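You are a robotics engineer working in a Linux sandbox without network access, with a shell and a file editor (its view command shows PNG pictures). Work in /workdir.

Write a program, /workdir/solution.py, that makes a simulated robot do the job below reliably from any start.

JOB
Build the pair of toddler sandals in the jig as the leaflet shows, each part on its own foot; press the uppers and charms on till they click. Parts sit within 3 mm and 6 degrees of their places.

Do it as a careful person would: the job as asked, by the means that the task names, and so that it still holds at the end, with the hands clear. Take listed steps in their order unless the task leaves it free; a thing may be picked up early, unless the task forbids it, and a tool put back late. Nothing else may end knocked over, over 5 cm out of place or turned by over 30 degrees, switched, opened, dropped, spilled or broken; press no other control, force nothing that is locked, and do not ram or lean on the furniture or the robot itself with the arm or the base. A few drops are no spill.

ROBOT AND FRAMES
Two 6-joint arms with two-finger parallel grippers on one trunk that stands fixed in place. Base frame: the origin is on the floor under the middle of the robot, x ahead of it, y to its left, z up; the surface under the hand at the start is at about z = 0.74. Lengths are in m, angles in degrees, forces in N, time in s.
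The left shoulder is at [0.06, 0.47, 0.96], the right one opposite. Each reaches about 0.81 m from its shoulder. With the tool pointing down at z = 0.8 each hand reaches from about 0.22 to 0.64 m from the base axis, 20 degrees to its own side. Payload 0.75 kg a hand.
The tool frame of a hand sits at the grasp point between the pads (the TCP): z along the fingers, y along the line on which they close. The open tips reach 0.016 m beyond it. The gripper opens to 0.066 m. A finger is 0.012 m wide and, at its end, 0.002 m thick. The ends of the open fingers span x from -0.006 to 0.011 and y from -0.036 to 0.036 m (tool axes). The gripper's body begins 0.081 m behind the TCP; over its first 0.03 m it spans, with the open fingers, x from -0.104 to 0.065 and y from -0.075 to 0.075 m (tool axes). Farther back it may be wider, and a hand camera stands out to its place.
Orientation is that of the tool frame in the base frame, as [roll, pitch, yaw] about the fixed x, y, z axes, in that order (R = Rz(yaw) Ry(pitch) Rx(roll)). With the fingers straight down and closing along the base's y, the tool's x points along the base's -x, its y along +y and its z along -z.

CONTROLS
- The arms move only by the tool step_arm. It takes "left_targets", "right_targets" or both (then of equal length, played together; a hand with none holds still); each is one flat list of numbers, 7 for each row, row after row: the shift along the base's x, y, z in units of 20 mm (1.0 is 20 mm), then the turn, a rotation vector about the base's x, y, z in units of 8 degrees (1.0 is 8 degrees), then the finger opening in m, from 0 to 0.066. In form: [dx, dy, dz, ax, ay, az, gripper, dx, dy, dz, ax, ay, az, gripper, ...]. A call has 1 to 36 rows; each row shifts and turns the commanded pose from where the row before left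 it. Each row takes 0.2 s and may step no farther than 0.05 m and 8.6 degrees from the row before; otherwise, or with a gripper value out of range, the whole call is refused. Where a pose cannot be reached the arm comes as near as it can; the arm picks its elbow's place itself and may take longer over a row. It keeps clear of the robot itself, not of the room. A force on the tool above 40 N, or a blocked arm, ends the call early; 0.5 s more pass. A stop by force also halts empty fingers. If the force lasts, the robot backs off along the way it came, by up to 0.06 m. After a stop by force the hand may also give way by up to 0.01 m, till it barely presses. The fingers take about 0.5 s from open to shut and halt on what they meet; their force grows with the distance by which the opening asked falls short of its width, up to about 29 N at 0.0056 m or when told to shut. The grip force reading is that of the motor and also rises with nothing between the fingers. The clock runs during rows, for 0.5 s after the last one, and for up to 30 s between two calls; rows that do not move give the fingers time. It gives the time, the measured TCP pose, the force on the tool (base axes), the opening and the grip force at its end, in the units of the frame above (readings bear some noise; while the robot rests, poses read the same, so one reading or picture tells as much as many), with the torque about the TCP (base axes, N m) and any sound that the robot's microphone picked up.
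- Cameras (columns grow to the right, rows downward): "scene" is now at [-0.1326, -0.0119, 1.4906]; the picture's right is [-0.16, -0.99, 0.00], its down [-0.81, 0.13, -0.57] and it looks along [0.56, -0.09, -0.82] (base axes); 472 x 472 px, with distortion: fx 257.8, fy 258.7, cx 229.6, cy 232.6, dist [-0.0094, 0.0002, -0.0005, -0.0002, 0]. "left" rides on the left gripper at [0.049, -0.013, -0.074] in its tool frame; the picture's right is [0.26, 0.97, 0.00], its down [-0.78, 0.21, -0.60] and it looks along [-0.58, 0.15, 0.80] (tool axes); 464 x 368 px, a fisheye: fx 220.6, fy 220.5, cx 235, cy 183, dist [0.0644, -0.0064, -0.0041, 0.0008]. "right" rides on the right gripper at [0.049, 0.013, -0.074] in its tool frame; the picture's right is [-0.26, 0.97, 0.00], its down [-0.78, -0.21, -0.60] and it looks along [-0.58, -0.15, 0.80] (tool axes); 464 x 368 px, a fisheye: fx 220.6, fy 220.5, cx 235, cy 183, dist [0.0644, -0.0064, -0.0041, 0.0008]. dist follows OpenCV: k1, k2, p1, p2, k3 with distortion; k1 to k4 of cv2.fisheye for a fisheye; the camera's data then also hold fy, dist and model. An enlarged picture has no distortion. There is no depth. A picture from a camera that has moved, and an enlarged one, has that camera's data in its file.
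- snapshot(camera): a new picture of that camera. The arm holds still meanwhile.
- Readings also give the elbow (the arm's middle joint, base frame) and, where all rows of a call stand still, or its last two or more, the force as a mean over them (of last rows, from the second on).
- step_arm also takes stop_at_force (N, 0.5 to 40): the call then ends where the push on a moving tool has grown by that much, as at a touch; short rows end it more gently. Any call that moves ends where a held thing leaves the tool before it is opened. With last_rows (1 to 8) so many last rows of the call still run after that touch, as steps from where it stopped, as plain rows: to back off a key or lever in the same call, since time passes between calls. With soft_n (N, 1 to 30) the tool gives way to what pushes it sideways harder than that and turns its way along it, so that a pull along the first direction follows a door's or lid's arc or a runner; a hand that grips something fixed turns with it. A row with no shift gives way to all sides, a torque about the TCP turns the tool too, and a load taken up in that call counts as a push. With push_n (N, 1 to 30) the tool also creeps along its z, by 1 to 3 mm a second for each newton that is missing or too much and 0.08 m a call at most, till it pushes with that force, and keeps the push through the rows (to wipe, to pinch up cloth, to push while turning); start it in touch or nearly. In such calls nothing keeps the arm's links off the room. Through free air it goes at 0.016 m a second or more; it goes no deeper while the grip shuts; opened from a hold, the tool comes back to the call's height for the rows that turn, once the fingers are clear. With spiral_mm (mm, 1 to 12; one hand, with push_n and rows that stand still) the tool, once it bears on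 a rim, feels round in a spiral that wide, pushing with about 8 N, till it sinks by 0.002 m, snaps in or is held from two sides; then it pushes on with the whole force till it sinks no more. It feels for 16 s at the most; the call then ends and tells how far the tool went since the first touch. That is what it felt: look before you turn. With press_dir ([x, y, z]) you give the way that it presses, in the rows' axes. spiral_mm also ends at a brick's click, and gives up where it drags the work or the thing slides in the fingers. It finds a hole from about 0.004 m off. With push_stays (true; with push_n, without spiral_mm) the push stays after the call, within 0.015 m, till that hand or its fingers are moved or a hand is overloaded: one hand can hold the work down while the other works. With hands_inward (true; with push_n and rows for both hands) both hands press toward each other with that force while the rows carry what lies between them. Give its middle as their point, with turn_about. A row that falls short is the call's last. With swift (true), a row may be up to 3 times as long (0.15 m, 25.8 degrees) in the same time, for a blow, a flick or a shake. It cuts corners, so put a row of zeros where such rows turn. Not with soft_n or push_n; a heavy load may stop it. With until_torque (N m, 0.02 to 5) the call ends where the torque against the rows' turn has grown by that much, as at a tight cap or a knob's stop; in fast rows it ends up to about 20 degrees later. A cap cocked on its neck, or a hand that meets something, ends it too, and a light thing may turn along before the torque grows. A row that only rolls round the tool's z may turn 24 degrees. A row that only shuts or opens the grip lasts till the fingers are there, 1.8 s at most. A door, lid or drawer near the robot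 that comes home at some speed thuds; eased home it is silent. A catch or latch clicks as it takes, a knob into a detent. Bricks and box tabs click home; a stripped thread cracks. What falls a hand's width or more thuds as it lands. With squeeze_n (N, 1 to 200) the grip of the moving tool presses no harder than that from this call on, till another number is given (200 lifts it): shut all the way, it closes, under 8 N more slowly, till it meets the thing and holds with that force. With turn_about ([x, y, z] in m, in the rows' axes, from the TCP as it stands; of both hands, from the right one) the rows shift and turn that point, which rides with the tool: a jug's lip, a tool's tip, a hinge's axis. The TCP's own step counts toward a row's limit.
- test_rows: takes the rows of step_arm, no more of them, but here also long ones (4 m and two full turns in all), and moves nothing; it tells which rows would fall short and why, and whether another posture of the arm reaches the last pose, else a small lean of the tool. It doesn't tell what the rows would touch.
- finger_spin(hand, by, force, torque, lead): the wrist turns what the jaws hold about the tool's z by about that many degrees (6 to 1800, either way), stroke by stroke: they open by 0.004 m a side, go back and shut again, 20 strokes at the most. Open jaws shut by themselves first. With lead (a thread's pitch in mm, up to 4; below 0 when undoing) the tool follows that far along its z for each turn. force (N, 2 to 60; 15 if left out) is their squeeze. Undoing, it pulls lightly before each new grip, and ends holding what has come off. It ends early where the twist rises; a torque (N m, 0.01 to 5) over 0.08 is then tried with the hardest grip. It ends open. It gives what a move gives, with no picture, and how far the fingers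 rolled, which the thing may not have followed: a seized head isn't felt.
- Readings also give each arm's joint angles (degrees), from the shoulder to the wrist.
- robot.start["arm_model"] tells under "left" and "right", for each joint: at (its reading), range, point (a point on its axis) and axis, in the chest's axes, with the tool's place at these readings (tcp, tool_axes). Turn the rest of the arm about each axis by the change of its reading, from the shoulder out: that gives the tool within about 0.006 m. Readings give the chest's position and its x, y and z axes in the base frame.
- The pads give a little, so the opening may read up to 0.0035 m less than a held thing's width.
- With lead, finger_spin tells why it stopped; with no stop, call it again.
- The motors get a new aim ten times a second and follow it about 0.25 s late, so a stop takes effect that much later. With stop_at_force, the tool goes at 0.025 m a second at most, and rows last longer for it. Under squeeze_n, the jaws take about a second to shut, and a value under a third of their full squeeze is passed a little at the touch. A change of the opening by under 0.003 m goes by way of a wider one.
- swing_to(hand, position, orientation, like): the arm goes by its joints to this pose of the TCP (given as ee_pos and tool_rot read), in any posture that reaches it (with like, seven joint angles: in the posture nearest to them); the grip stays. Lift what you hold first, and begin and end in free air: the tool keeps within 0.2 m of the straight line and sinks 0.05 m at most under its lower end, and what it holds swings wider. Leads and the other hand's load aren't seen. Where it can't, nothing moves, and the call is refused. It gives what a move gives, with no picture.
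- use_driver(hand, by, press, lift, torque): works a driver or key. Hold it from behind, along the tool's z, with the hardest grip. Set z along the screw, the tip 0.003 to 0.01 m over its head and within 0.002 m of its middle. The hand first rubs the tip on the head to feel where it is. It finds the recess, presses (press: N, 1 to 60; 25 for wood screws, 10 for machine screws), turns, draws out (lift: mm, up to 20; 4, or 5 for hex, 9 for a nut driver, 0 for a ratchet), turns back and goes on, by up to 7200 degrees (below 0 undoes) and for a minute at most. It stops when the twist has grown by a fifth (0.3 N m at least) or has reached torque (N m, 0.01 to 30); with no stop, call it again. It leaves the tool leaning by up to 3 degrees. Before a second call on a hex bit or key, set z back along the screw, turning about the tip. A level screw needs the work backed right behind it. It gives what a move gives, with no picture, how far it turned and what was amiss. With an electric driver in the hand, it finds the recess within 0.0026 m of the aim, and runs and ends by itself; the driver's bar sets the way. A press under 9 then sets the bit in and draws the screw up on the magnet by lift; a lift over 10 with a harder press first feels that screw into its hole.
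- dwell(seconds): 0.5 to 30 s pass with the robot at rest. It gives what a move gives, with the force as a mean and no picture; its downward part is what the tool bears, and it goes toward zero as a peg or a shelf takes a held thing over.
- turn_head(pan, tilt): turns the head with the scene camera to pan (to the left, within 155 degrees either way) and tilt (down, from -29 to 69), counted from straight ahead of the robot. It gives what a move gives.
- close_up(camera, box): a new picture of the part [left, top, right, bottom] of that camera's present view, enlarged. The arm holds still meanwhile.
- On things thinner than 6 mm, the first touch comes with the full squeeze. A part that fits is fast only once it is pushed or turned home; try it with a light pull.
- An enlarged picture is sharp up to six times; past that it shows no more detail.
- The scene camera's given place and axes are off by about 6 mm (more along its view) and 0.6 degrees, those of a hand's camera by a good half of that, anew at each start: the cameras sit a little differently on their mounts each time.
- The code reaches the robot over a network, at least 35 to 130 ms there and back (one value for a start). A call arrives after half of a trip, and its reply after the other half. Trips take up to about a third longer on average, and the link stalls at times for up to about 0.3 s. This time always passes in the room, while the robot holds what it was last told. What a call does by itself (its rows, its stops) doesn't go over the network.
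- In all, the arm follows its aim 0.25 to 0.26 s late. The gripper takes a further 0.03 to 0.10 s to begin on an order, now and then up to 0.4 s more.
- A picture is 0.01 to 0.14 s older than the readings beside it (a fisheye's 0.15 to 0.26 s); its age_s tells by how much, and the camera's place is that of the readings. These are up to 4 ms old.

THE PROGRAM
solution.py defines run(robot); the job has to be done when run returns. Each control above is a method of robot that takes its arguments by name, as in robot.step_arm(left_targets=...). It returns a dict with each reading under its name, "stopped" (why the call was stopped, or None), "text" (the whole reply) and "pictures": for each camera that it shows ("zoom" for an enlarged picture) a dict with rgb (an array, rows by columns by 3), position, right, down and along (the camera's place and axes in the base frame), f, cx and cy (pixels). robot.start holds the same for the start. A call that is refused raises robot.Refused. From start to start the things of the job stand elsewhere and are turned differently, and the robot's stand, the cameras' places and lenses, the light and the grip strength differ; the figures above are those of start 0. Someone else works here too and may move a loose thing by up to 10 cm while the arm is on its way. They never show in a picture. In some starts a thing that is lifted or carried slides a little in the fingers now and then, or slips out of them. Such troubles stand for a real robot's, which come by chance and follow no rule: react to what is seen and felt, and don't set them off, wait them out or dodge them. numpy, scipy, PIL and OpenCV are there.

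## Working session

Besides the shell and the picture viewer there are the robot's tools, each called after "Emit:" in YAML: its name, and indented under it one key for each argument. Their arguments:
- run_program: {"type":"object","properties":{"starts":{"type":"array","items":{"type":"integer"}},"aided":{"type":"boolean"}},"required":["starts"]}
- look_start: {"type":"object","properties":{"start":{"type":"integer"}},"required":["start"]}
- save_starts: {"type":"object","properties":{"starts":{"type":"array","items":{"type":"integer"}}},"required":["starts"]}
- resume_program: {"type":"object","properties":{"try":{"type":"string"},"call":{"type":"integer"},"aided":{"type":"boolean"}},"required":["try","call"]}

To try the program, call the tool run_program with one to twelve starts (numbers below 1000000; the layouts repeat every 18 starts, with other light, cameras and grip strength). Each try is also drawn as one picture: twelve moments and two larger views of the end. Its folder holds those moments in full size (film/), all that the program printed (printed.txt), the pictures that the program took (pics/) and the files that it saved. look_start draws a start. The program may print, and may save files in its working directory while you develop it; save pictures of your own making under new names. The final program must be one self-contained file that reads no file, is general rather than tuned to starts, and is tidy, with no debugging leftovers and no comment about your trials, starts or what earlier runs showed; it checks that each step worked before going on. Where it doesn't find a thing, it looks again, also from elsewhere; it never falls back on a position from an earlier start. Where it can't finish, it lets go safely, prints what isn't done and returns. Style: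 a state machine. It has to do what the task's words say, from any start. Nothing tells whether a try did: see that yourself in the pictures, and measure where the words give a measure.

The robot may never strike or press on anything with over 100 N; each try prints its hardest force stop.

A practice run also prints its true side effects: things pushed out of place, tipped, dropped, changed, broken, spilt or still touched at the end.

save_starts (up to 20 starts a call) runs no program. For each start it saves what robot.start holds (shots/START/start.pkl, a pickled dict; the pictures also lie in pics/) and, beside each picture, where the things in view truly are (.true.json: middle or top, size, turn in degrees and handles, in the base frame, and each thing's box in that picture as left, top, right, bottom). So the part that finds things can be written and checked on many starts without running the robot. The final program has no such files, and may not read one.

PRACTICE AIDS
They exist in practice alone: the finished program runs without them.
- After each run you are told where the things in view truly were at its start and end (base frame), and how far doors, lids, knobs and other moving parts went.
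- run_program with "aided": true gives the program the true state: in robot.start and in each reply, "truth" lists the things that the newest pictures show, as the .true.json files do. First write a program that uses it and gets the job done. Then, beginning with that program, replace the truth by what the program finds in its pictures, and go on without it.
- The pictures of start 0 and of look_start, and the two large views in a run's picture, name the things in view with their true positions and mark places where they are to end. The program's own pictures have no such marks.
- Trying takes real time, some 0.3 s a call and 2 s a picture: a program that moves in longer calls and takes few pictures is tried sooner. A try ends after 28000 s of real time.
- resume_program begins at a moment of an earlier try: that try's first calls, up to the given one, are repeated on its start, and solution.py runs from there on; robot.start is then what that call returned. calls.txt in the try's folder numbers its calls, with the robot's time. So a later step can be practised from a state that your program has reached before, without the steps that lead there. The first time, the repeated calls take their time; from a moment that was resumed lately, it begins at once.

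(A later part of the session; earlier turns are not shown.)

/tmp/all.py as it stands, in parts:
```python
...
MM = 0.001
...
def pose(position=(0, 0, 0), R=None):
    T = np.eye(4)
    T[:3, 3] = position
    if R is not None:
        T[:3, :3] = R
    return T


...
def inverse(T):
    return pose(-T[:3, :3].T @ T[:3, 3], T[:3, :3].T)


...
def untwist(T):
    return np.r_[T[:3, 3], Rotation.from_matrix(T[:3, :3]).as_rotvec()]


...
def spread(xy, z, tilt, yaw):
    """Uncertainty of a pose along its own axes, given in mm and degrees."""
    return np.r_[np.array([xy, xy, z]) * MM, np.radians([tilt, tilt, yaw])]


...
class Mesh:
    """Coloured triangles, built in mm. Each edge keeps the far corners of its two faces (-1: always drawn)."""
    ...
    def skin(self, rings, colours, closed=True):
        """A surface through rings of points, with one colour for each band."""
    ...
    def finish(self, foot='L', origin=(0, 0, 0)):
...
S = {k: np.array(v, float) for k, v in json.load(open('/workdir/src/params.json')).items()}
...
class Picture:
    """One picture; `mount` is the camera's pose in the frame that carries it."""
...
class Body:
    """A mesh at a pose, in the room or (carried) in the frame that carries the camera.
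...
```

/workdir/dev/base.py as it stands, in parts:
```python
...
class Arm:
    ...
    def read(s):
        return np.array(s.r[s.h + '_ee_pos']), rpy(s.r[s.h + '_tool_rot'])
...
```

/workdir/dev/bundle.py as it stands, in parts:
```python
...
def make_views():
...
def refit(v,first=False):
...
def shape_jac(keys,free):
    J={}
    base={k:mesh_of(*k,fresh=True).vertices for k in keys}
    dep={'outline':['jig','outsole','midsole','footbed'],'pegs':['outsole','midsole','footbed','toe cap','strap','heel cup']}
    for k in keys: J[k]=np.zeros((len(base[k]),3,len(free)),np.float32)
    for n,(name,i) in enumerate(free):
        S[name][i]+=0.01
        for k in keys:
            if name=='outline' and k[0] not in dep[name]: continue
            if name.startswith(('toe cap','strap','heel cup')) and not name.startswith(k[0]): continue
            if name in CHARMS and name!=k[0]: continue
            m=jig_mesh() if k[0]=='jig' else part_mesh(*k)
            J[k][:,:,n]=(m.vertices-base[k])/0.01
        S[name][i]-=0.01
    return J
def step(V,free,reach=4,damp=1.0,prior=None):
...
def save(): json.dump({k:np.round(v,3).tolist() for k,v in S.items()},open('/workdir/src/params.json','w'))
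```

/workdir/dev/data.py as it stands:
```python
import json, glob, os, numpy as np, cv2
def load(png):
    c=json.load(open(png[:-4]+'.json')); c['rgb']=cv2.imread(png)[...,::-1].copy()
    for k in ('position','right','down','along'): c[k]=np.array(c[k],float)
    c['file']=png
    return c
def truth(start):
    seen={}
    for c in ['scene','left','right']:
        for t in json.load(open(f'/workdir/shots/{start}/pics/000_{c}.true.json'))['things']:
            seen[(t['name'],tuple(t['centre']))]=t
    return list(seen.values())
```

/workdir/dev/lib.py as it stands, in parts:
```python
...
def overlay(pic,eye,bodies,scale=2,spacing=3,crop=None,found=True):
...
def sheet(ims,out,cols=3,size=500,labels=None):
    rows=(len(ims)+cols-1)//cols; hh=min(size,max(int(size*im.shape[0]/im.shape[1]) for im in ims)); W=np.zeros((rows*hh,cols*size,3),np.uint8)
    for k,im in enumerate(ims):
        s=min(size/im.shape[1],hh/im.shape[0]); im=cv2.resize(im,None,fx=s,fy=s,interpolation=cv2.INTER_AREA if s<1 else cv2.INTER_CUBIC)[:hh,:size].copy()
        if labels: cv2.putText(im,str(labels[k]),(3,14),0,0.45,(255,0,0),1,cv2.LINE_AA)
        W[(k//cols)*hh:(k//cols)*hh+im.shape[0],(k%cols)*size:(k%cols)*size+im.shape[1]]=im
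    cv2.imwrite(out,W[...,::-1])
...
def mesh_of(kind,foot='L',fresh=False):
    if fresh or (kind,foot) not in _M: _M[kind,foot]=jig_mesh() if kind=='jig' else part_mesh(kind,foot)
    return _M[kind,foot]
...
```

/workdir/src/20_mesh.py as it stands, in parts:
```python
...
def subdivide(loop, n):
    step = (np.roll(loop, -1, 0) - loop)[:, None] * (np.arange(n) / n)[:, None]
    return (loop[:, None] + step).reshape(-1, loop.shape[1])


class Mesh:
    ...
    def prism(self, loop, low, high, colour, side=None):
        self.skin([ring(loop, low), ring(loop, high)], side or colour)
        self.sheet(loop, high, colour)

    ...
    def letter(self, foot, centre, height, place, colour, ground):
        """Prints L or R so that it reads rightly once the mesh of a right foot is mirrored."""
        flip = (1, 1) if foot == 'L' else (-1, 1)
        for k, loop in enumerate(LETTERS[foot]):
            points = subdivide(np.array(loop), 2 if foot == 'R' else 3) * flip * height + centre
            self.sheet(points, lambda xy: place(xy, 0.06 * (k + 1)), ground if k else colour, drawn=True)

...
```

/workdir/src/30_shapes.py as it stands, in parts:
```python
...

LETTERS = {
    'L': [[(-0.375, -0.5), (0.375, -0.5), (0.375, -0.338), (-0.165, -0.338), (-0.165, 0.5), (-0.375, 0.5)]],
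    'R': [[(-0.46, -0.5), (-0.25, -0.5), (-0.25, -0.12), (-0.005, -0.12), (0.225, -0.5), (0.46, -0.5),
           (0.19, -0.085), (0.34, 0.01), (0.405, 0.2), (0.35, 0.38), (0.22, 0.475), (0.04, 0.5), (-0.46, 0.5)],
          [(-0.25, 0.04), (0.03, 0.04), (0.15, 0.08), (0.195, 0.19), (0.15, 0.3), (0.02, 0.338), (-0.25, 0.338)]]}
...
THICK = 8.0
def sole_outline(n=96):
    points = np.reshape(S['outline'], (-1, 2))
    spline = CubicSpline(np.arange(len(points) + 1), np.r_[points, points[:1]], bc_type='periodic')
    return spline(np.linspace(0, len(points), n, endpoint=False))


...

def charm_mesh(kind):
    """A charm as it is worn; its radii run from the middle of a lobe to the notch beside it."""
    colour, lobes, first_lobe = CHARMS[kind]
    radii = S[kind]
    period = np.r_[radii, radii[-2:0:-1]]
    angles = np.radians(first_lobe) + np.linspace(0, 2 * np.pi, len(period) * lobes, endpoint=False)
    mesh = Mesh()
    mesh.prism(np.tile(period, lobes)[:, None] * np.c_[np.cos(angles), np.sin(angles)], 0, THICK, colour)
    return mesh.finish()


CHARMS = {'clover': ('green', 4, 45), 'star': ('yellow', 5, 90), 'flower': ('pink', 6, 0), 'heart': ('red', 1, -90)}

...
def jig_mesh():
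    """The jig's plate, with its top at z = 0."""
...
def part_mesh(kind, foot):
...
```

View /tmp/m1.png

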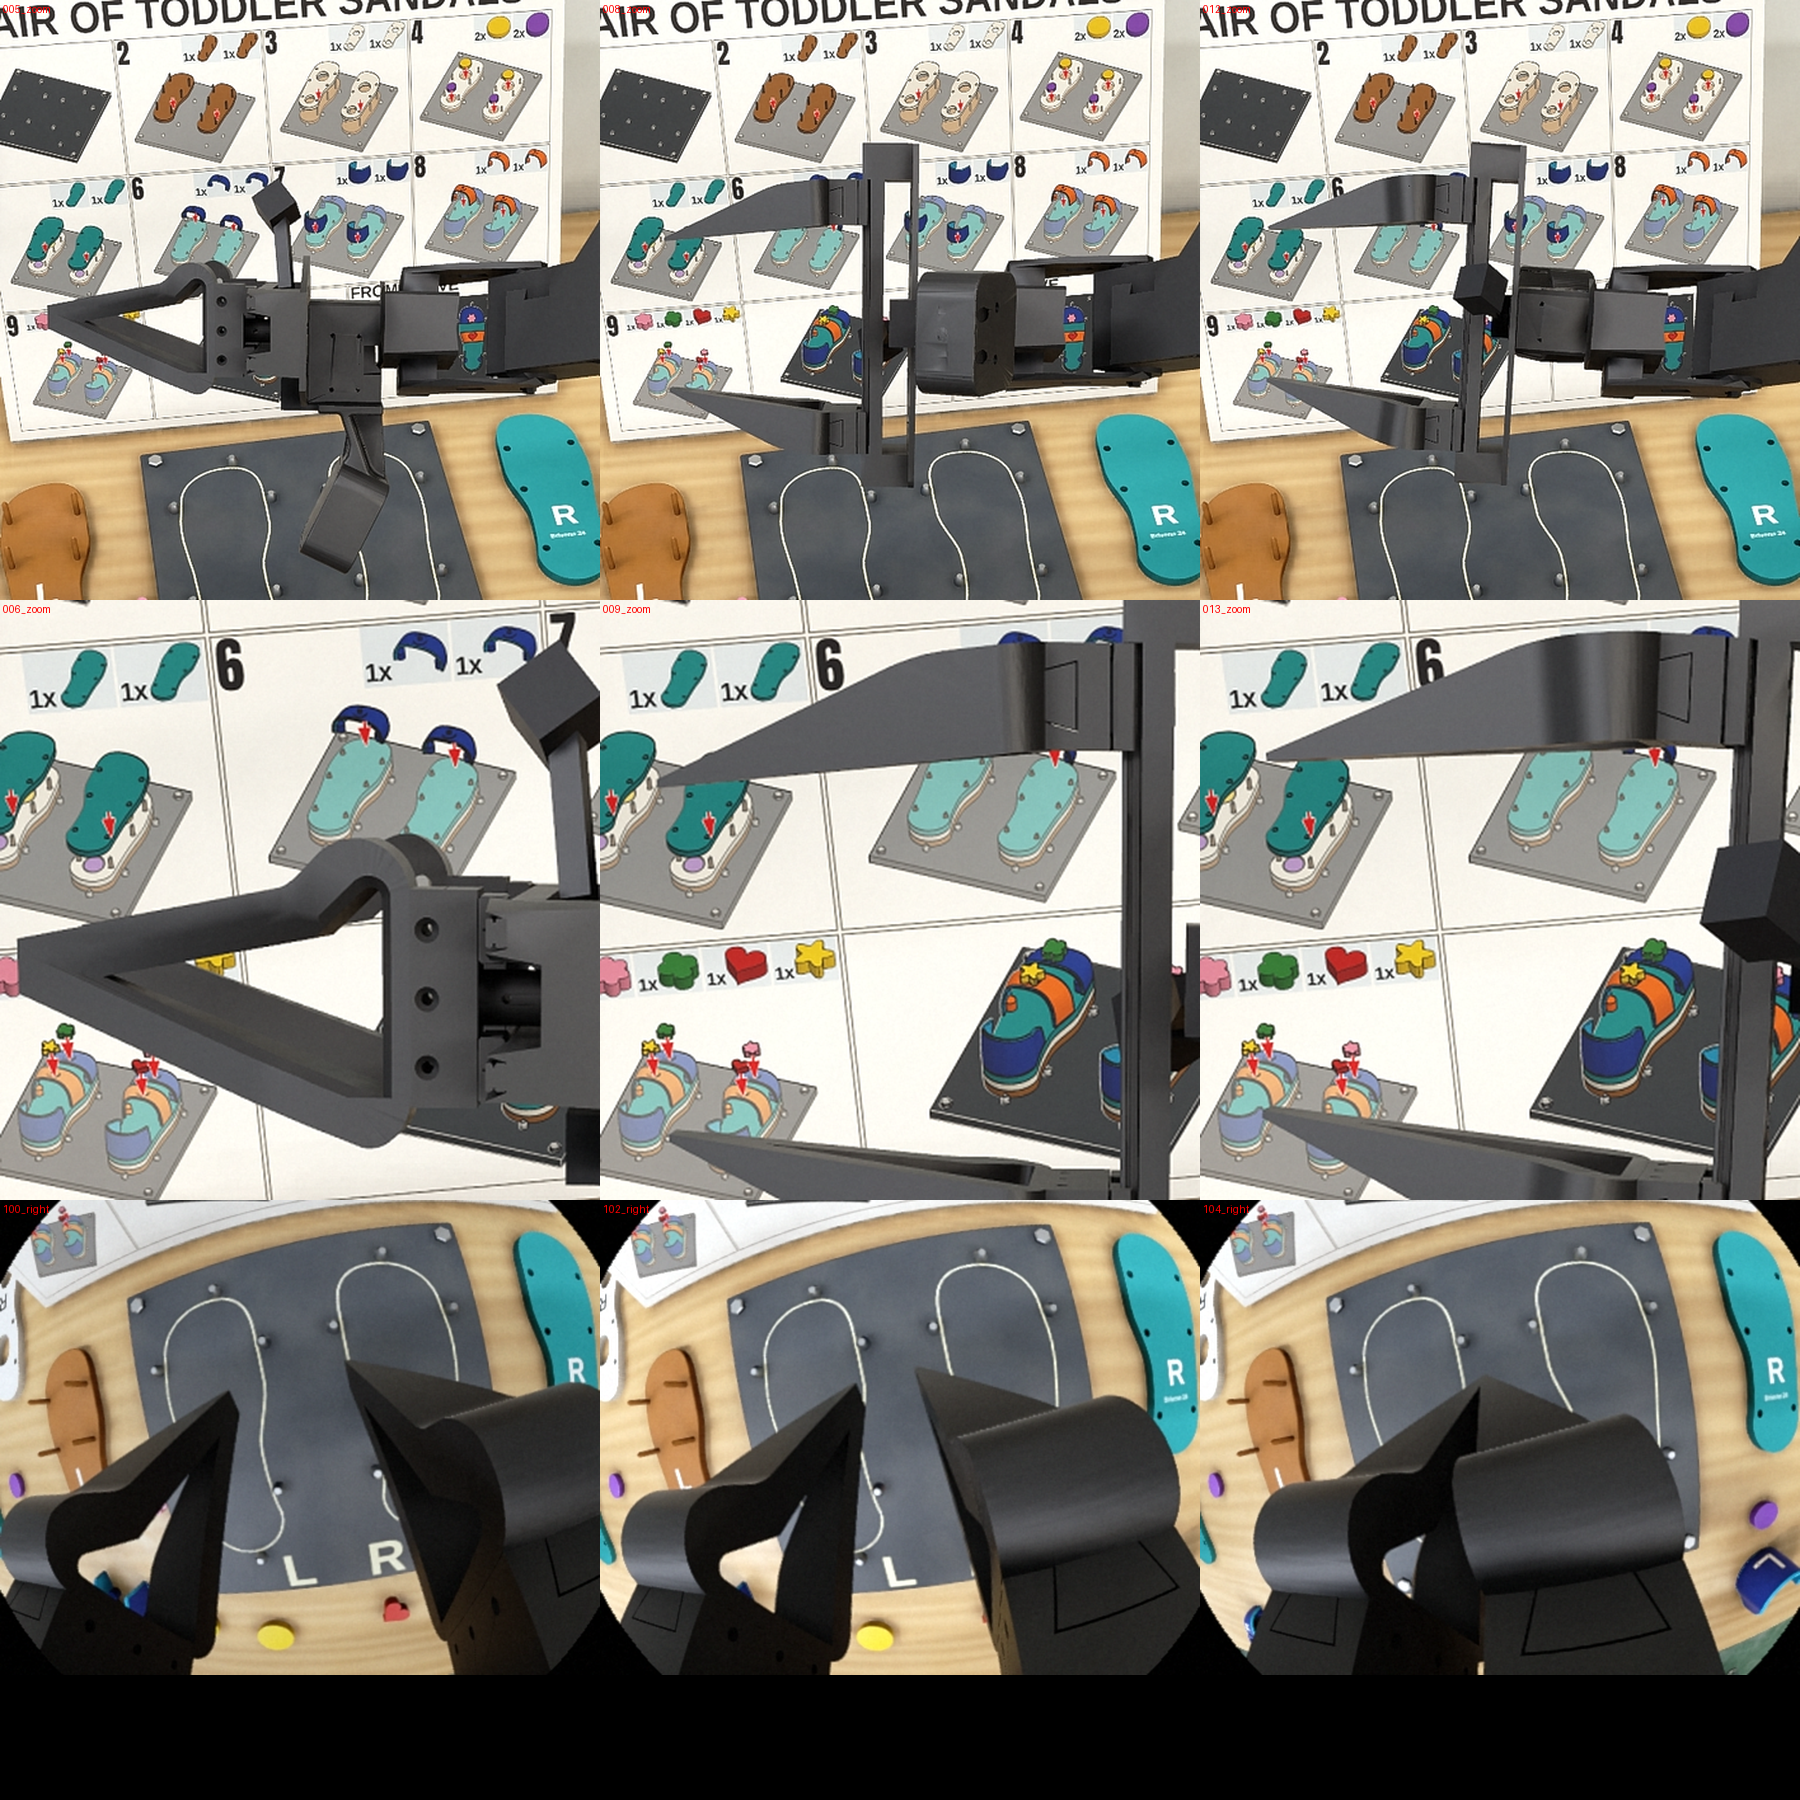

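```bash
cd /workdir && cat >> src/30_shapes.py <<'EOF'


def finger_sections(opening):
    """Cross-sections of both fingers in the tool's axes, from the tip back."""
    z, back, front, inner, outer = np.reshape(S['finger'], (-1, 5)).T
    corners = np.array([(back, inner, z), (front, inner, z), (front, outer, z), (back, outer, z)]).transpose(2, 0, 1)
    return [(corners + (0, opening / MM / 2, 0)) * (1, side, 1) for side in (1, -1)]


def fingers_mesh(opening):
    mesh = Mesh()
    for sections in finger_sections(opening):
        mesh.skin(np.r_[[np.tile(sections[0].mean(0), (4, 1)) + 0.01 * (sections[0] - sections[0].mean(0))], sections], 'black')
    return mesh.finish()
EOF
python3 - <<'EOF'
import json
P=json.load(open('/workdir/src/params.json'))
P['finger']=[16,-1,5.5,0,1.5, -22,-19,13,1.5,18, -36,-26,16.5,2,22.5, -41,-28.5,20.5,2.3,23, -45,-30.5,23.5,2.5,23.2, -50,-32.5,24.5,2.7,23.4, -54,-31.5,22.5,2.9,23.5, -57,-28,18,3,23.6, -58.5,-25,15,3,23.6, -80,-25,15,3.5,24]
json.dump(P,open('/workdir/src/params.json','w'))
EOF
sed -i "s/_M\[kind,foot\]=jig_mesh() if kind=='jig' else part_mesh(kind,foot)/_M[kind,foot]=build(kind,foot)/" dev/lib.py
cat >> dev/lib.py <<'EOF'
def build(kind,foot): return jig_mesh() if kind=='jig' else fingers_mesh(foot) if kind=='fingers' else part_mesh(kind,foot)
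def rpy(r): return Rotation.from_euler('xyz',r,degrees=True).as_matrix()
EOF
sed -i "s/m=jig_mesh() if k\[0\]=='jig' else part_mesh(\*k)/m=build(*k)/" dev/bundle.py
cat > dev/fingerfit.py <<'EOF'
exec(open('/workdir/dev/bundle.py').read())
def fviews():
    V=[]
    def add(p,T,w,name,doubt):
        eye=inverse(T)@p.stated; p.mount=np.eye(4)
        b=Body(mesh_of('fingers',w),np.eye(4),np.full(6,1e-7)); b.key=('fingers',w); b.t=None
        V.append(dict(pics=[p],eye=eye,prior=eye,doubt=doubt,B=[b],name=name))
    log=pickle.load(open('runs/004_start0/log.pkl','rb'))
    mv=[l['r'] for l in log if l['kind']=='move' and l['h']=='right']
    side=[r for r in mv if abs(r['right_ee_pos'][2]-1.07)<0.03 and abs(r['right_ee_pos'][1])<0.02]
    for r,n in zip(side,(6,9,13)):
        add(Picture(load(f'runs/004_start0/pics/{n:03d}_zoom.png'),np.ones(3)*0.6),pose(r['right_ee_pos'],rpy(r['right_tool_rot'])),0.066,f'side{n}',spread(15,10,2,2))
    for r,n in zip(mv[-3:],(100,102,104)):
        add(Picture(load(f'runs/004_start0/pics/{n:03d}_right.png')),pose(r['right_ee_pos'],rpy(r['right_tool_rot'])),round(r['right_width'],4),f'w{n}',spread(3,3,0.4,0.4))
    for s in range(18):
        st=pickle.load(open(f'shots/{s}/start.pkl','rb'))
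        for h in ('left','right'):
            add(Picture(st['pictures'][h]),pose(st[h+'_ee_pos'],rpy(st[h+'_tool_rot'])),round(st[h+'_width'],4),f'{s}{h}',spread(3,3,0.4,0.4))
    return V
EOF
cat > /tmp/t.py <<'EOF'
exec(open('/workdir/dev/fingerfit.py').read())
V=fviews()
for v in V[:12]:
    print(v['name'],v['B'][0].key,v['eye'][:3,3]*1000)
sheet([overlay(v['pics'][0],v['eye'],v['B']) for v in V[:12]],'/tmp/m1.png',4,480)
EOF
python3 /tmp/t.py
```

```text
side6 ('fingers', 0.066) [  13.08 -637.33 -104.28]
side9 ('fingers', 0.066) [-636.78  -15.76  -79.7 ]
side13 ('fingers', 0.066) [ 638.88    8.12 -101.09]
w100 ('fingers', 0.04) [ 49.25  12.56 -73.93]
w102 ('fingers', 0.02) [ 49.54  12.45 -73.95]
w104 ('fingers', 0.0) [ 49.51  12.41 -73.91]
0left ('fingers', 0.066) [ 47.93 -12.89 -73.93]
0right ('fingers', 0.066) [ 47.97  13.27 -74.76]
1left ('fingers', 0.0659) [ 47.97 -12.75 -73.66]
1right ('fingers', 0.0659) [ 48.46  13.35 -74.27]
2left ('fingers', 0.066) [ 48.16 -12.93 -73.9 ]
2right ('fingers', 0.066) [ 47.9   13.32 -74.12]
```

View /tmp/m1.png

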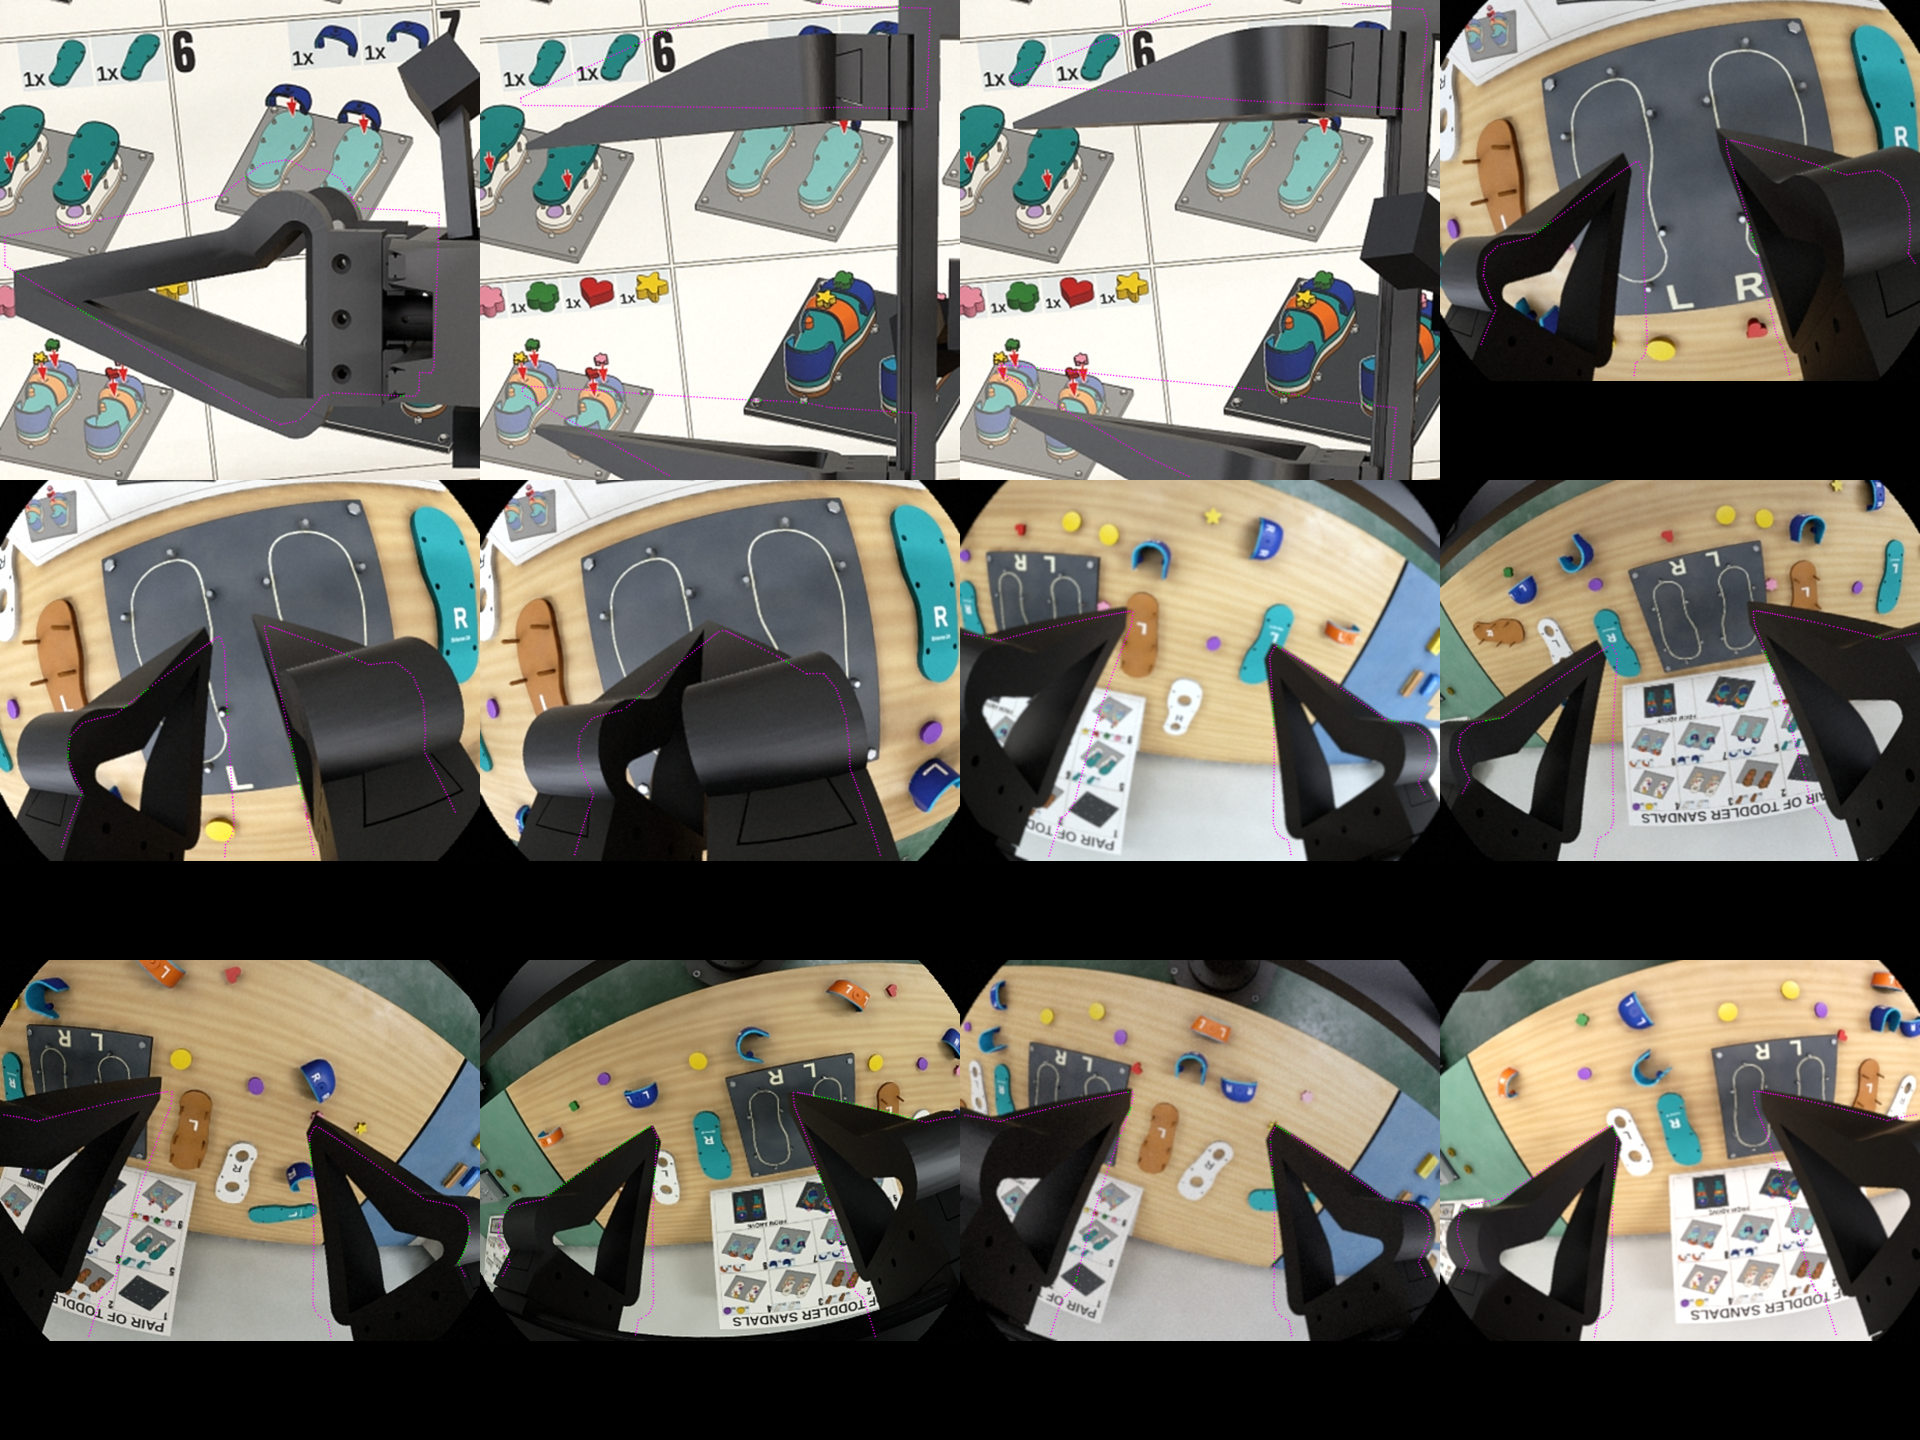

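```bash
cd /workdir && cat > /tmp/t.py <<'EOF'
exec(open('/workdir/dev/fingerfit.py').read())
log=pickle.load(open('runs/004_start0/log.pkl','rb'))
for i,l in enumerate(log):
    if l['kind']=='pic':
        r=[m for m in log[:i] if m['kind']=='move'][-1]['r']; T=inverse(pose(r['right_ee_pos'],rpy(r['right_tool_rot'])))@Picture(l['cam']).stated
        print(r['right_width'],T[:3,3]*1000,Rotation.from_matrix(T[:3,:3]).as_euler('xyz',degrees=True),l['cam'].get('age_s'))
log=pickle.load(open('runs/006_start0/log.pkl','rb'))
for l in log:
    if l['kind']=='pic':
        r=l['r'];h=l['h']; T=inverse(pose(r[h+'_ee_pos'],rpy(r[h+'_tool_rot'])))@Picture(l['cam']).stated
        print(h,r[h+'_width'],T[:3,3]*1000)
for s in range(18):
    st=pickle.load(open(f'shots/{s}/start.pkl','rb'))
    print(s,*[ (T[:3,3]*1000,Rotation.from_matrix(T[:3,:3]).as_euler('xyz',degrees=True)) for h in('left','right') for T in [inverse(pose(st[h+'_ee_pos'],rpy(st[h+'_tool_rot'])))@Picture(st['pictures'][h]).stated]])
print(st['text'][:3000]); print(st.keys()); print(st['arm_model'])
EOF
python3 /tmp/t.py | sed 's/array//g' | cut -c1-900
```

```text
0.066 [ 47.93  13.39 -73.98] [-36.69  -0.   104.82] 0.197
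0.066 [ 47.62  13.27 -74.11] [-36.64  -0.06 104.78] 0.213
0.066 [ 49.14  12.68 -73.88] [-36.66   0.04 104.8 ] 0.207
0.066 [ 49.38  12.42 -73.84] [-36.61   0.01 104.79] 0.213
0.066 [ 49.41  12.54 -74.32] [-36.61  -0.01 104.73] 0.209
0.066 [ 49.41  12.97 -73.82] [-36.66   0.02 104.82] 0.186
0.066 [ 48.97  13.1  -74.09] [-36.73   0.08 104.84] 0.208
0.066 [ 49.66  12.46 -74.27] [-36.66   0.04 104.78] 0.213
0.04 [ 49.25  12.56 -73.93] [-36.64   0.1  104.81] 0.207
0.02 [ 49.54  12.45 -73.95] [-36.61   0.04 104.81] 0.209
0.0 [ 49.51  12.41 -73.91] [-36.65   0.1  104.79] 0.211
left 0.066 [ 48.74 -13.23 -73.53]
left 0.066 [ 49.01 -12.77 -73.45]
left 0.066 [ 48.96 -13.34 -73.39]
left 0.066 [ 48.33 -12.55 -73.68]
left 0.066 [ 48.93 -12.81 -73.65]
left 0.066 [ 48.53 -13.67 -73.55]
left 0.066 [ 49.16 -13.23 -73.6 ]
left 0.066 [ 48.88 -13.34 -73.69]
right 0.066 [ 49.73  12.99 -73.84]
right 0.066 [ 49.11  12.55 -73.78]
right 0.066 [ 49.75  12.99 -74.12]
right 0.066 [ 47.86  13.87 -73.88]
right 0.066 [ 49.37  12.7  -74.08]
right 0.066 [ 47.72  12.82 -74.12]
right 0.066 [ 47.54  13.25 -74.33]
0 (([ 47.93, -12.89, -73.93]), ([-36.6 ,  -0.03,  75.12])) (([ 47.97,  13.27, -74.76]), ([-36.6 ,  -0.04, 104.85]))
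1 (([ 47.97, -12.75, -73.66]), ([-36.66,   0.01,  75.14])) (([ 48.46,  13.35, -74.27]), ([-36.63,   0.02, 104.79]))
2 (([ 48.16, -12.93, -73.9 ]), ([-36.65,  -0.08,  75.27])) (([ 47.9 ,  13.32, -74.12]), ([-36.66,  -0.05, 104.85]))
3 (([ 48.97, -13.04, -73.87]), ([-36.59,  -0.03,  75.13])) (([ 48.81,  12.28, -74.18]), ([-36.64,  -0.08, 104.88]))
4 (([ 48.98, -12.98, -73.96]), ([-36.59,   0.01,  75.09])) (([ 49.23,  12.77, -74.29]), ([-36.69,  -0.07, 104.8 ]))
5 (([ 48.28, -13.18, -73.87]), ([-36.69,   0.01,  75.18])) (([ 47.86,  12.91, -74.49]), ([-36.66,  -0.  , 104.86]))
6 (([ 48.3 , -13.13, -74.06]), ([-36.65,   0.12,  75.18])) (([ 48.13,  13.03, -74.18]), ([-36.65,   0.08, 104.83]))
7 (([ 48.36, -12.97, -74.15]), ([-36.68,   0.02,  75.17])) (([ 48.27,  13.05, -74.47]), ([-36.69,   0.11, 104.84]))
8 (([ 47.98, -13.01, -73.85]), ([-36.78,  -0.01,  75.07])) (([ 47.77,  13.25, -74.48]), ([-36.72,  -0.01, 104.81]))
9 (([ 48.11, -12.66, -73.71]), ([-36.63,   0.02,  75.26])) (([ 48.74,  13.43, -74.57]), ([-36.56,   0.03, 104.94]))
10 (([ 48.38, -12.38, -73.76]), ([-36.67,  -0.  ,  75.16])) (([ 49.64,  12.85, -74.05]), ([-36.67,   0.07, 104.89]))
11 (([ 48.59, -12.46, -73.99]), ([-36.67,   0.06,  75.17])) (([ 49.22,  13.04, -74.5 ]), ([-36.71,   0.1 , 104.83]))
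12 (([ 48.7 , -13.11, -73.82]), ([-36.65,  -0.05,  75.1 ])) (([ 48.24,  12.02, -74.36]), ([-36.72,  -0.05, 104.77]))
13 (([ 48.3 , -12.33, -73.95]), ([-36.5 ,  -0.09,  75.14])) (([ 48.79,  13.63, -74.32]), ([-36.55,  -0.15, 104.8 ]))
14 (([ 48.19, -12.65, -73.81]), ([-36.71,  -0.04,  75.06])) (([ 48.49,  13.27, -74.27]), ([-36.72,   0.  , 104.77]))
15 (([ 48.78, -12.45, -73.78]), ([-36.66,   0.  ,  75.12])) (([ 49.56,  12.73, -74.17]), ([-36.56,   0.09, 104.81]))
16 (([ 48.78, -12.28, -73.75]), ([-36.59,  -0.05,  75.15])) (([ 49.35,  13.13, -74.34]), ([-36.7 ,  -0.03, 104.8 ]))
17 (([ 49.2 , -13.04, -73.79]), ([-36.67,   0.03,  75.13])) (([ 48.11,  12.06, -74.02]), ([-36.6 ,  -0.01, 104.83]))
time: 0.0
left_ee_pos: [0.4042, 0.3183, 1.0386]
left_tool_rot: [179.5, -1.1, 179.9]
left_wrist_force: [0.2, 0.4, 0.2]
left_wrist_torque: [0.03, 0.01, -0.02]
left_width: 0.0659
left_grasp_force: 0.1
left_joint angles: [23.8, 4.0, 0.0, 89.2, 0.0, 88.0, 23.7]
left_elbow: [0.1341, 0.4381, 1.2549]
right_ee_pos: [0.2729, -0.0943, 1.078]
right_tool_rot: [-179.0, -0.6, -179.7]
right_wrist_force: [-0.3, -0.4, 0.4]
right_wrist_torque: [0.02, -0.01, 0.01]
right_width: 0.0659
right_grasp_force: 0.0
right_joint angles: [60.4, 15.9, 0.0, 65.4, 0.1, 99.9, 60.1]
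right_elbow: [0.129, -0.3489, 1.232]
chest position: [-0.0001, -0.0, 0.9602]
chest axes: [[1.0, -0.0002, 0.0], [0.0002, 1.0, 0.0], [0.0, 0.0, 1.0]]
head pan, tilt: [1.8, 49.9]
dict_keys(['stopped', 'text', 'time', 'left_ee_pos', 'left_tool_rot', 'left_wrist_force', 'left_wrist_torque', 'left_width', 'left_grasp_force', 'left_joint angles', 'left_elbow', 'right_ee_pos', 'right_tool_rot', 'right_wrist_force', 'right_wrist_torque', 'right_width', 'right_grasp_force', 'right_joint angles', 'right_elbow', 'chest position', 'chest axes', 'head pan, tilt', 'pictures', 'arm_model'])
{'left': {'at': [23.75, 4.03, 0.0, 89.17, -0.02, 88.02, 23.65], 'range': [[-175.0, 175.0], [-104.0, 70.0], [0.0, 0.0], [2.0, 178.0], [-175.0, 175.0], [-105.0, 126.0], [-175.0, 175.0]], 'point': [[0.06, 0.47, -0.048], [0.06, 0.47, 0.0], [0.06, 0.47, 0.0], [0.1337, 0.4376, 0.2951], [0.3164, 0.3571, 0.2839], [0.4078, 0.3169, 0.2783], [0.4058, 0.3179, 0.1736]], 'axis': [[0.0, 0.0, -1.0], [0.4028, 0.9153, 0.0], [0.0, 0.0, 0.0], [0.4028, 0.9153, 0.0], [-0.9139, 0.4022, 0.0558], [0.4028, 0.9153, 0.0004], [0.0193, -0.0089, 0.9998]], 'slides': [False, False, False, False, False, False, False], 'tcp': [0.4041, 0.3187, 0.0786], 'tool_axes': [[-0.9998, 0.0009, 0.0185], [0.0011, 1.0, 0.0088], [-0.0185, 0.0089, -0.9998]]}, 'right': {'at': [60.43, 15.91, 0.0, 65.41, 0.06, 99.9, 60.08], 'range': [[-175.0, 175.0], [-104.0, 70.0], [0.0, 0.0], [2.0, 178.0], [-175.0, 175.0], [-105.0, 126.0], [-175.0, 175.0]
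```

```bash
cd /workdir && cat > /tmp/t.py <<'EOF'
exec(open('/workdir/dev/fingerfit.py').read())
S['finger']=np.array([15,-1,5.5,0,1.5, -22,-18,13,3.5,21, -36,-24.5,16.5,5,27, -41,-27,20.5,5.4,27.5, -45,-29,23.5,5.8,27.8, -50,-31,24.5,6.2,28, -54,-30,22.5,6.5,28, -57,-27,18,6.8,28, -58.5,-24,15,7,28, -80,-24,15,7,28],float)
V=fviews()
LOOKS[1,5]=0.3
for v in V[:3]:
    v['eye']=aim(v['pics'][0],v['eye'],v['B'],60)
def rf(v,reaches):
    b=v['B'][0]; b.mesh=mesh_of(*b.key)
    v['eye'],_=fit(v['pics'],v['eye'],v['doubt'],v['B'],reaches)
for v in V: rf(v,(20,14,10,6))
free=[('finger',i) for i in range(45)]
S0=S['finger'].copy()
def prior(H,g,free):
    for n,(k,i) in enumerate(free):
        if i%5==0 and i>0: H[n,n]+=30; g[n]+=30*(S0[i]-S[k][i])
    H[3,3]+=1e4; g[3]+=1e4*(0-S['finger'][3])
for it,r in enumerate((10,8,6,6,4,4,4,3)):
    step(V,free,r,3,prior); S['finger'][46:50]=S['finger'][41:45]
    for v in V: rf(v,(r,r*0.7))
print(S['finger'].reshape(-1,5))
for h in ('left','right'):
    D=np.array([np.r_[(v['eye'][:3,3]-v['prior'][:3,3])*1000,np.degrees(untwist(v['eye']@inverse(v['prior']))[3:])] for v in V if v['name'].endswith(h)])
    print(h,np.median(D,0),D.std(0))
for v in V[:8]: print(v['name'],(v['eye'][:3,3]-v['prior'][:3,3])*1000,np.degrees(untwist(v['eye']@inverse(v['prior']))[3:]),v['B'][0].support)
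sheet([overlay(v['pics'][0],v['eye'],v['B']) for v in V[:8]],'/tmp/m1.png',4,480)
pickle.dump((S['finger'],V),open('/tmp/F.pkl','wb'))
EOF
python3 /tmp/t.py
```

```text
median miss 1.427 n 11703 max step 3.6 ('finger', 1)
median miss 0.399 n 11830 max step 1.85 ('finger', 1)
median miss 0.211 n 11795 max step 0.6 ('finger', 1)
median miss 0.17 n 11830 max step 0.22 ('finger', 26)
median miss 0.162 n 11723 max step 0.11 ('finger', 19)
median miss 0.155 n 11755 max step 0.07 ('finger', 39)
median miss 0.152 n 11752 max step 0.08 ('finger', 36)
median miss 0.152 n 11648 max step 0.07 ('finger', 36)
[[ 16.92  -4.85   4.86  -0.     2.17]
 [-22.05 -19.52  12.26   4.08  19.7 ]
 [-35.94 -24.73  15.07   5.51  25.05]
 [-41.04 -26.62  19.93   6.03  25.38]
 [-45.3  -28.18  23.22   6.48  25.84]
 [-49.92 -30.02  23.57   6.98  26.31]
 [-53.88 -29.76  21.75   7.4   26.75]
 [-56.62 -27.37  18.82   7.97  27.06]
 [-58.1  -22.76  15.04   7.85  26.94]
 [-80.   -22.76  15.04   7.85  26.94]]
left [-3.72 -0.05  0.54 -0.08  0.3   0.07] [2.43 2.25 3.04 0.18 0.18 0.19]
right [-3.11  0.59 -0.1  -0.03  0.29 -0.02] [2.36 1.84 3.86 0.23 0.22 0.18]
side6 [19.17 -6.1  -5.14] [0.52 1.59 1.45] 0.6332179930795848
side9 [ -6.   -24.11  -1.43] [ 1.45 -0.44  1.48] 0.8433420365535248
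side13 [ 1.   18.83 -7.81] [-1.63  0.98  1.08] 0.8586956521739131
w100 [-8.31  3.41  4.8 ] [-0.15 -0.03  0.11] 0.905829596412556
w102 [-8.6   3.12  5.07] [-0.3  -0.1  -0.05] 0.9056603773584906
w104 [-8.14  4.21  4.1 ] [-0.19  0.2   0.51] 0.751412429378531
0left [-2.9   2.1   1.52] [-0.09  0.42 -0.2 ] 0.8944954128440367
0right [-6.97  2.54  5.77] [-0.33 -0.19  0.  ] 0.9483568075117371
```

View /tmp/m1.png

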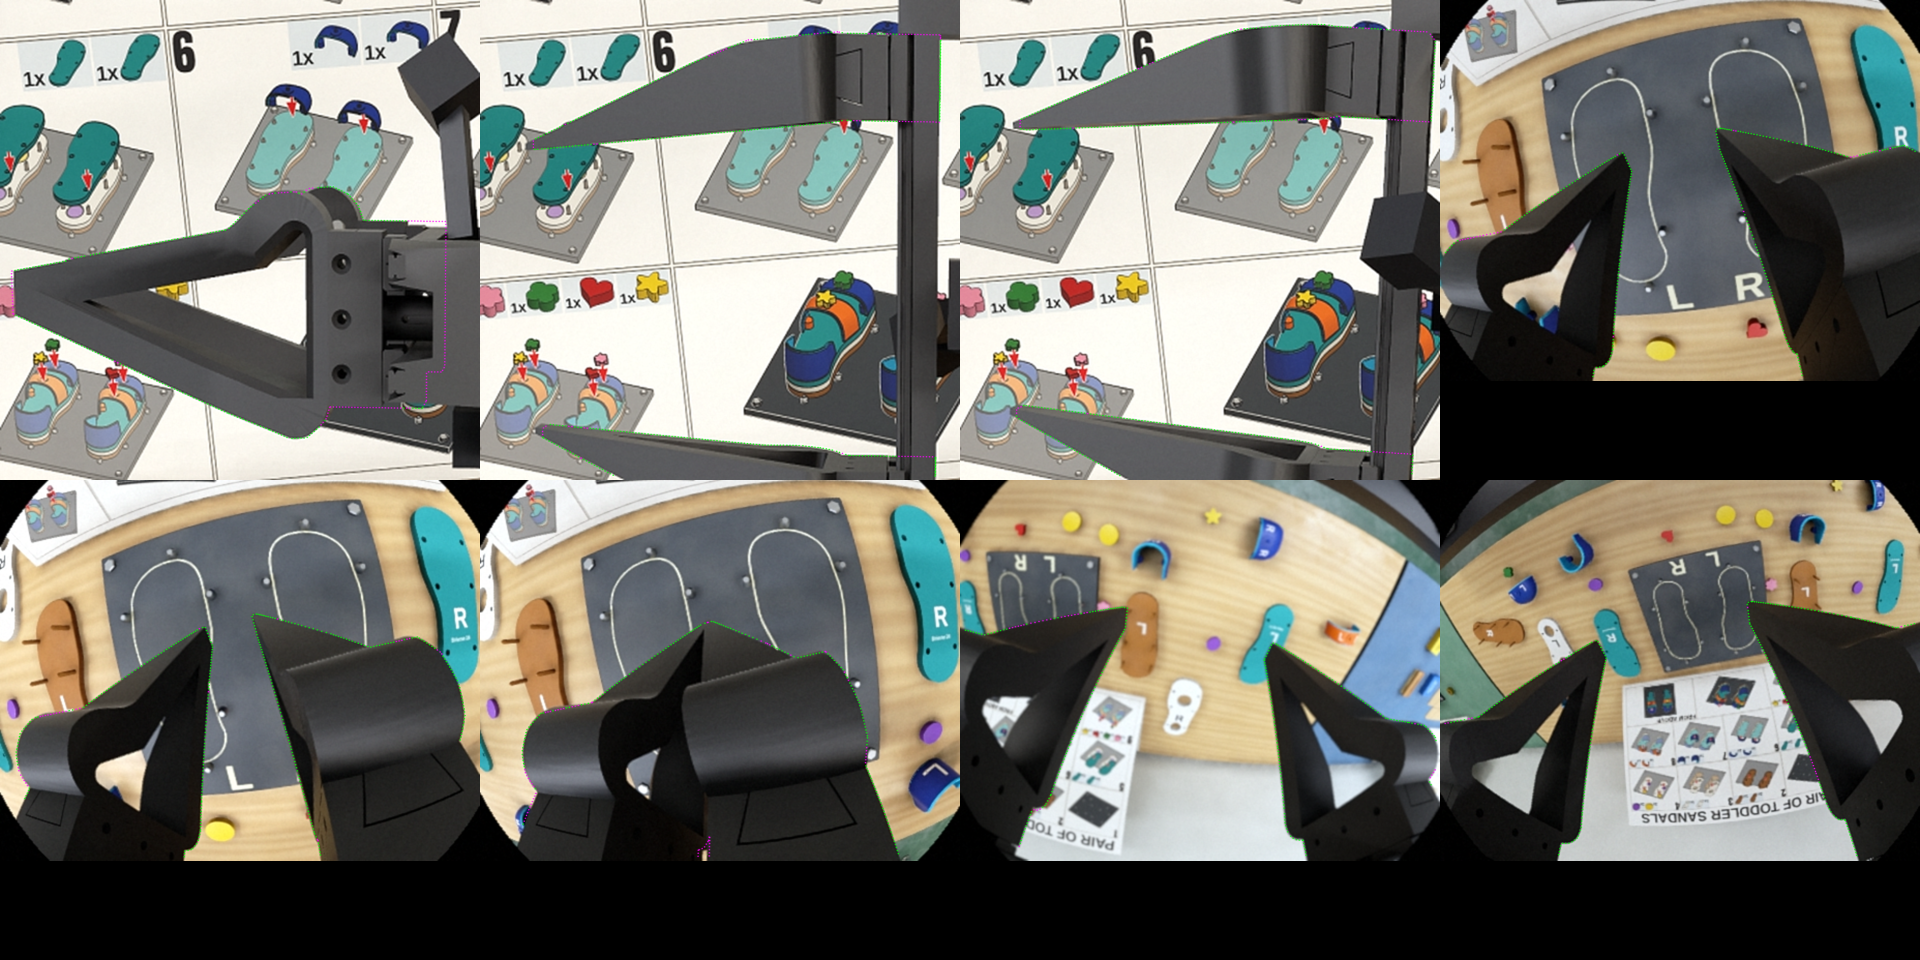

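```bash
cd /workdir && cp src/params.json /tmp/params1.json && cat > /tmp/t.py <<'EOF'
exec(open('/workdir/dev/fingerfit.py').read())
F,V=pickle.load(open('/tmp/F.pkl','rb')); F=F.reshape(-1,5).copy()
a=np.radians(0.3)
for c in (1,2): F[:,c]+=3.45-a*(F[:,0]+74)
F[:,0]-=0.4
S['finger']=F.ravel(); print(F)
o=sole_outline(400); c=(o.min(0)+o.max(0))/2; print(c,np.ptp(o,axis=0))
def sh(k,xs,ys,stride=None):
    A=S[k].reshape(-1,stride or len(S[k])); A[:,xs]-=c[0]; A[:,ys]-=c[1]
sh('outline',[0],[1],2); sh('pegs',[0],[1],2); sh('ball hole',[0],[1]); sh('heel hole',[0],[1])
for k in ('toe cap','strap'):
    sh(k,[1,2],[0],4); sh(k+' stud',[0],[1])
    sh(k+' letters L',[0,1],[2]); S[k+' letters R']=S[k+' letters L'].copy()
sh('heel cup',[0],[1],3); sh('heel cup letter L',[0],[]); S['heel cup letter R']=S['heel cup letter L'].copy()
sh('sole letter L',[0],[1]); sh('sole letter R',[0],[1])
S['jig'][3]-=c[0]; S['jig'][4]+=c[1]
S['stud']=np.array([7.5,2.0,3.5,5.0]); S['toe cap stud'][2]=29; S['strap stud'][2]=40
S['heart']=np.array([0.62,0.62,0.0])
S['glyph L']=np.array([(-0.36, -0.5), (0.36, -0.5), (0.36, -0.338), (-0.15, -0.338), (-0.15, 0.5), (-0.36, 0.5)]).ravel()*20
S['glyph R']=np.array(LETTERS['R'][0]).ravel()*20; S['glyph R eye']=np.array(LETTERS['R'][1]).ravel()*20
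S['jig pins']=np.array([12.4,83.5,-34.6,44,35.8,44,-30.4,-40,27.4,-40,5.6,-84, 12.4,83.5,-35.8,44,34.6,44,-27.4,-40,30.4,-40,5.6,-84])
save()
EOF
python3 /tmp/t.py
python3 - <<'EOF'
import re
p='/workdir/src/30_shapes.py'; s=open(p).read()
a=s.index("LETTERS = {"); b=s.index("#PARAMS"); s=s[:a]+s[b:]
old=s[s.index("def charm_mesh"):s.index("CHARMS = ")]
new='''def charm_outline(kind):
    """A charm as it is worn. The radii of a lobed one run from the middle of a lobe to the notch beside it."""
    _, lobes, first_lobe = CHARMS[kind]
    if kind == 'heart':
        t = np.linspace(2 * np.pi, 0, 48, endpoint=False)
        wide, tall, lift = S[kind]
        rise = 13 * np.cos(t) - 5 * np.cos(2 * t) - 2 * np.cos(3 * t) - np.cos(4 * t)
        return np.c_[wide * 16 * np.sin(t) ** 3, tall * rise + lift]
    period = np.r_[S[kind], S[kind][-2:0:-1]]
    angles = np.radians(first_lobe) + np.linspace(0, 2 * np.pi, len(period) * lobes, endpoint=False)
    return np.tile(period, lobes)[:, None] * np.c_[np.cos(angles), np.sin(angles)]


def charm_mesh(kind):
    mesh = Mesh()
    mesh.prism(charm_outline(kind), 0, THICK, CHARMS[kind][0])
    return mesh.finish()


'''
s=s.replace(old,new)
open(p,'w').write(s)
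p='/workdir/src/20_mesh.py'; s=open(p).read()
s=s.replace("""        for k, loop in enumerate(LETTERS[foot]):
            points = subdivide(np.array(loop), 2 if foot == 'R' else 3) * flip * height + centre""","""        for k, name in enumerate(['glyph L'] if foot == 'L' else ['glyph R', 'glyph R eye']):
            points = subdivide(S[name].reshape(-1, 2) / 20, 2 if foot == 'R' else 3) * flip * height + centre""")
open(p,'w').write(s)
EOF
cat > /tmp/t.py <<'EOF'
exec(open('/workdir/dev/bundle.py').read())
V=make_views()
for v in V:
    for b in v['B']:
        if b.key[0]=='heart': b.doubt=spread(6,0.01,0.01,10)
    refit(v,True)
pickle.dump(V,open('/tmp/V.pkl','wb'))
sel=[v for v in V if v.get('hand')]
for i in (0,1):
    sheet([overlay(v['pics'][0],v['eye'],v['B']) for v in sel[i*20:i*20+20]],f'/tmp/m{i+1}.png',5,400,[v['name'] for v in sel[i*20:i*20+20]])
EOF
time python3 /tmp/t.py
```

```text
[[ 16.52  -1.87   7.83  -0.     2.17]
 [-22.45 -16.34  15.44   4.08  19.7 ]
 [-36.34 -21.48  18.32   5.51  25.05]
 [-41.44 -23.35  23.21   6.03  25.38]
 [-45.7  -24.89  26.52   6.48  25.84]
 [-50.32 -26.7   26.89   6.98  26.31]
 [-54.28 -26.41  25.1    7.4   26.75]
 [-57.02 -24.01  22.18   7.97  27.06]
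 [-58.5  -19.39  18.41   7.85  26.94]
 [-80.4  -19.28  18.52   7.85  26.94]]
[ 1.4  -1.06] [ 62.71 159.86]
real	0m25.049s
user	0m41.802s
sys	0m2.149s
```

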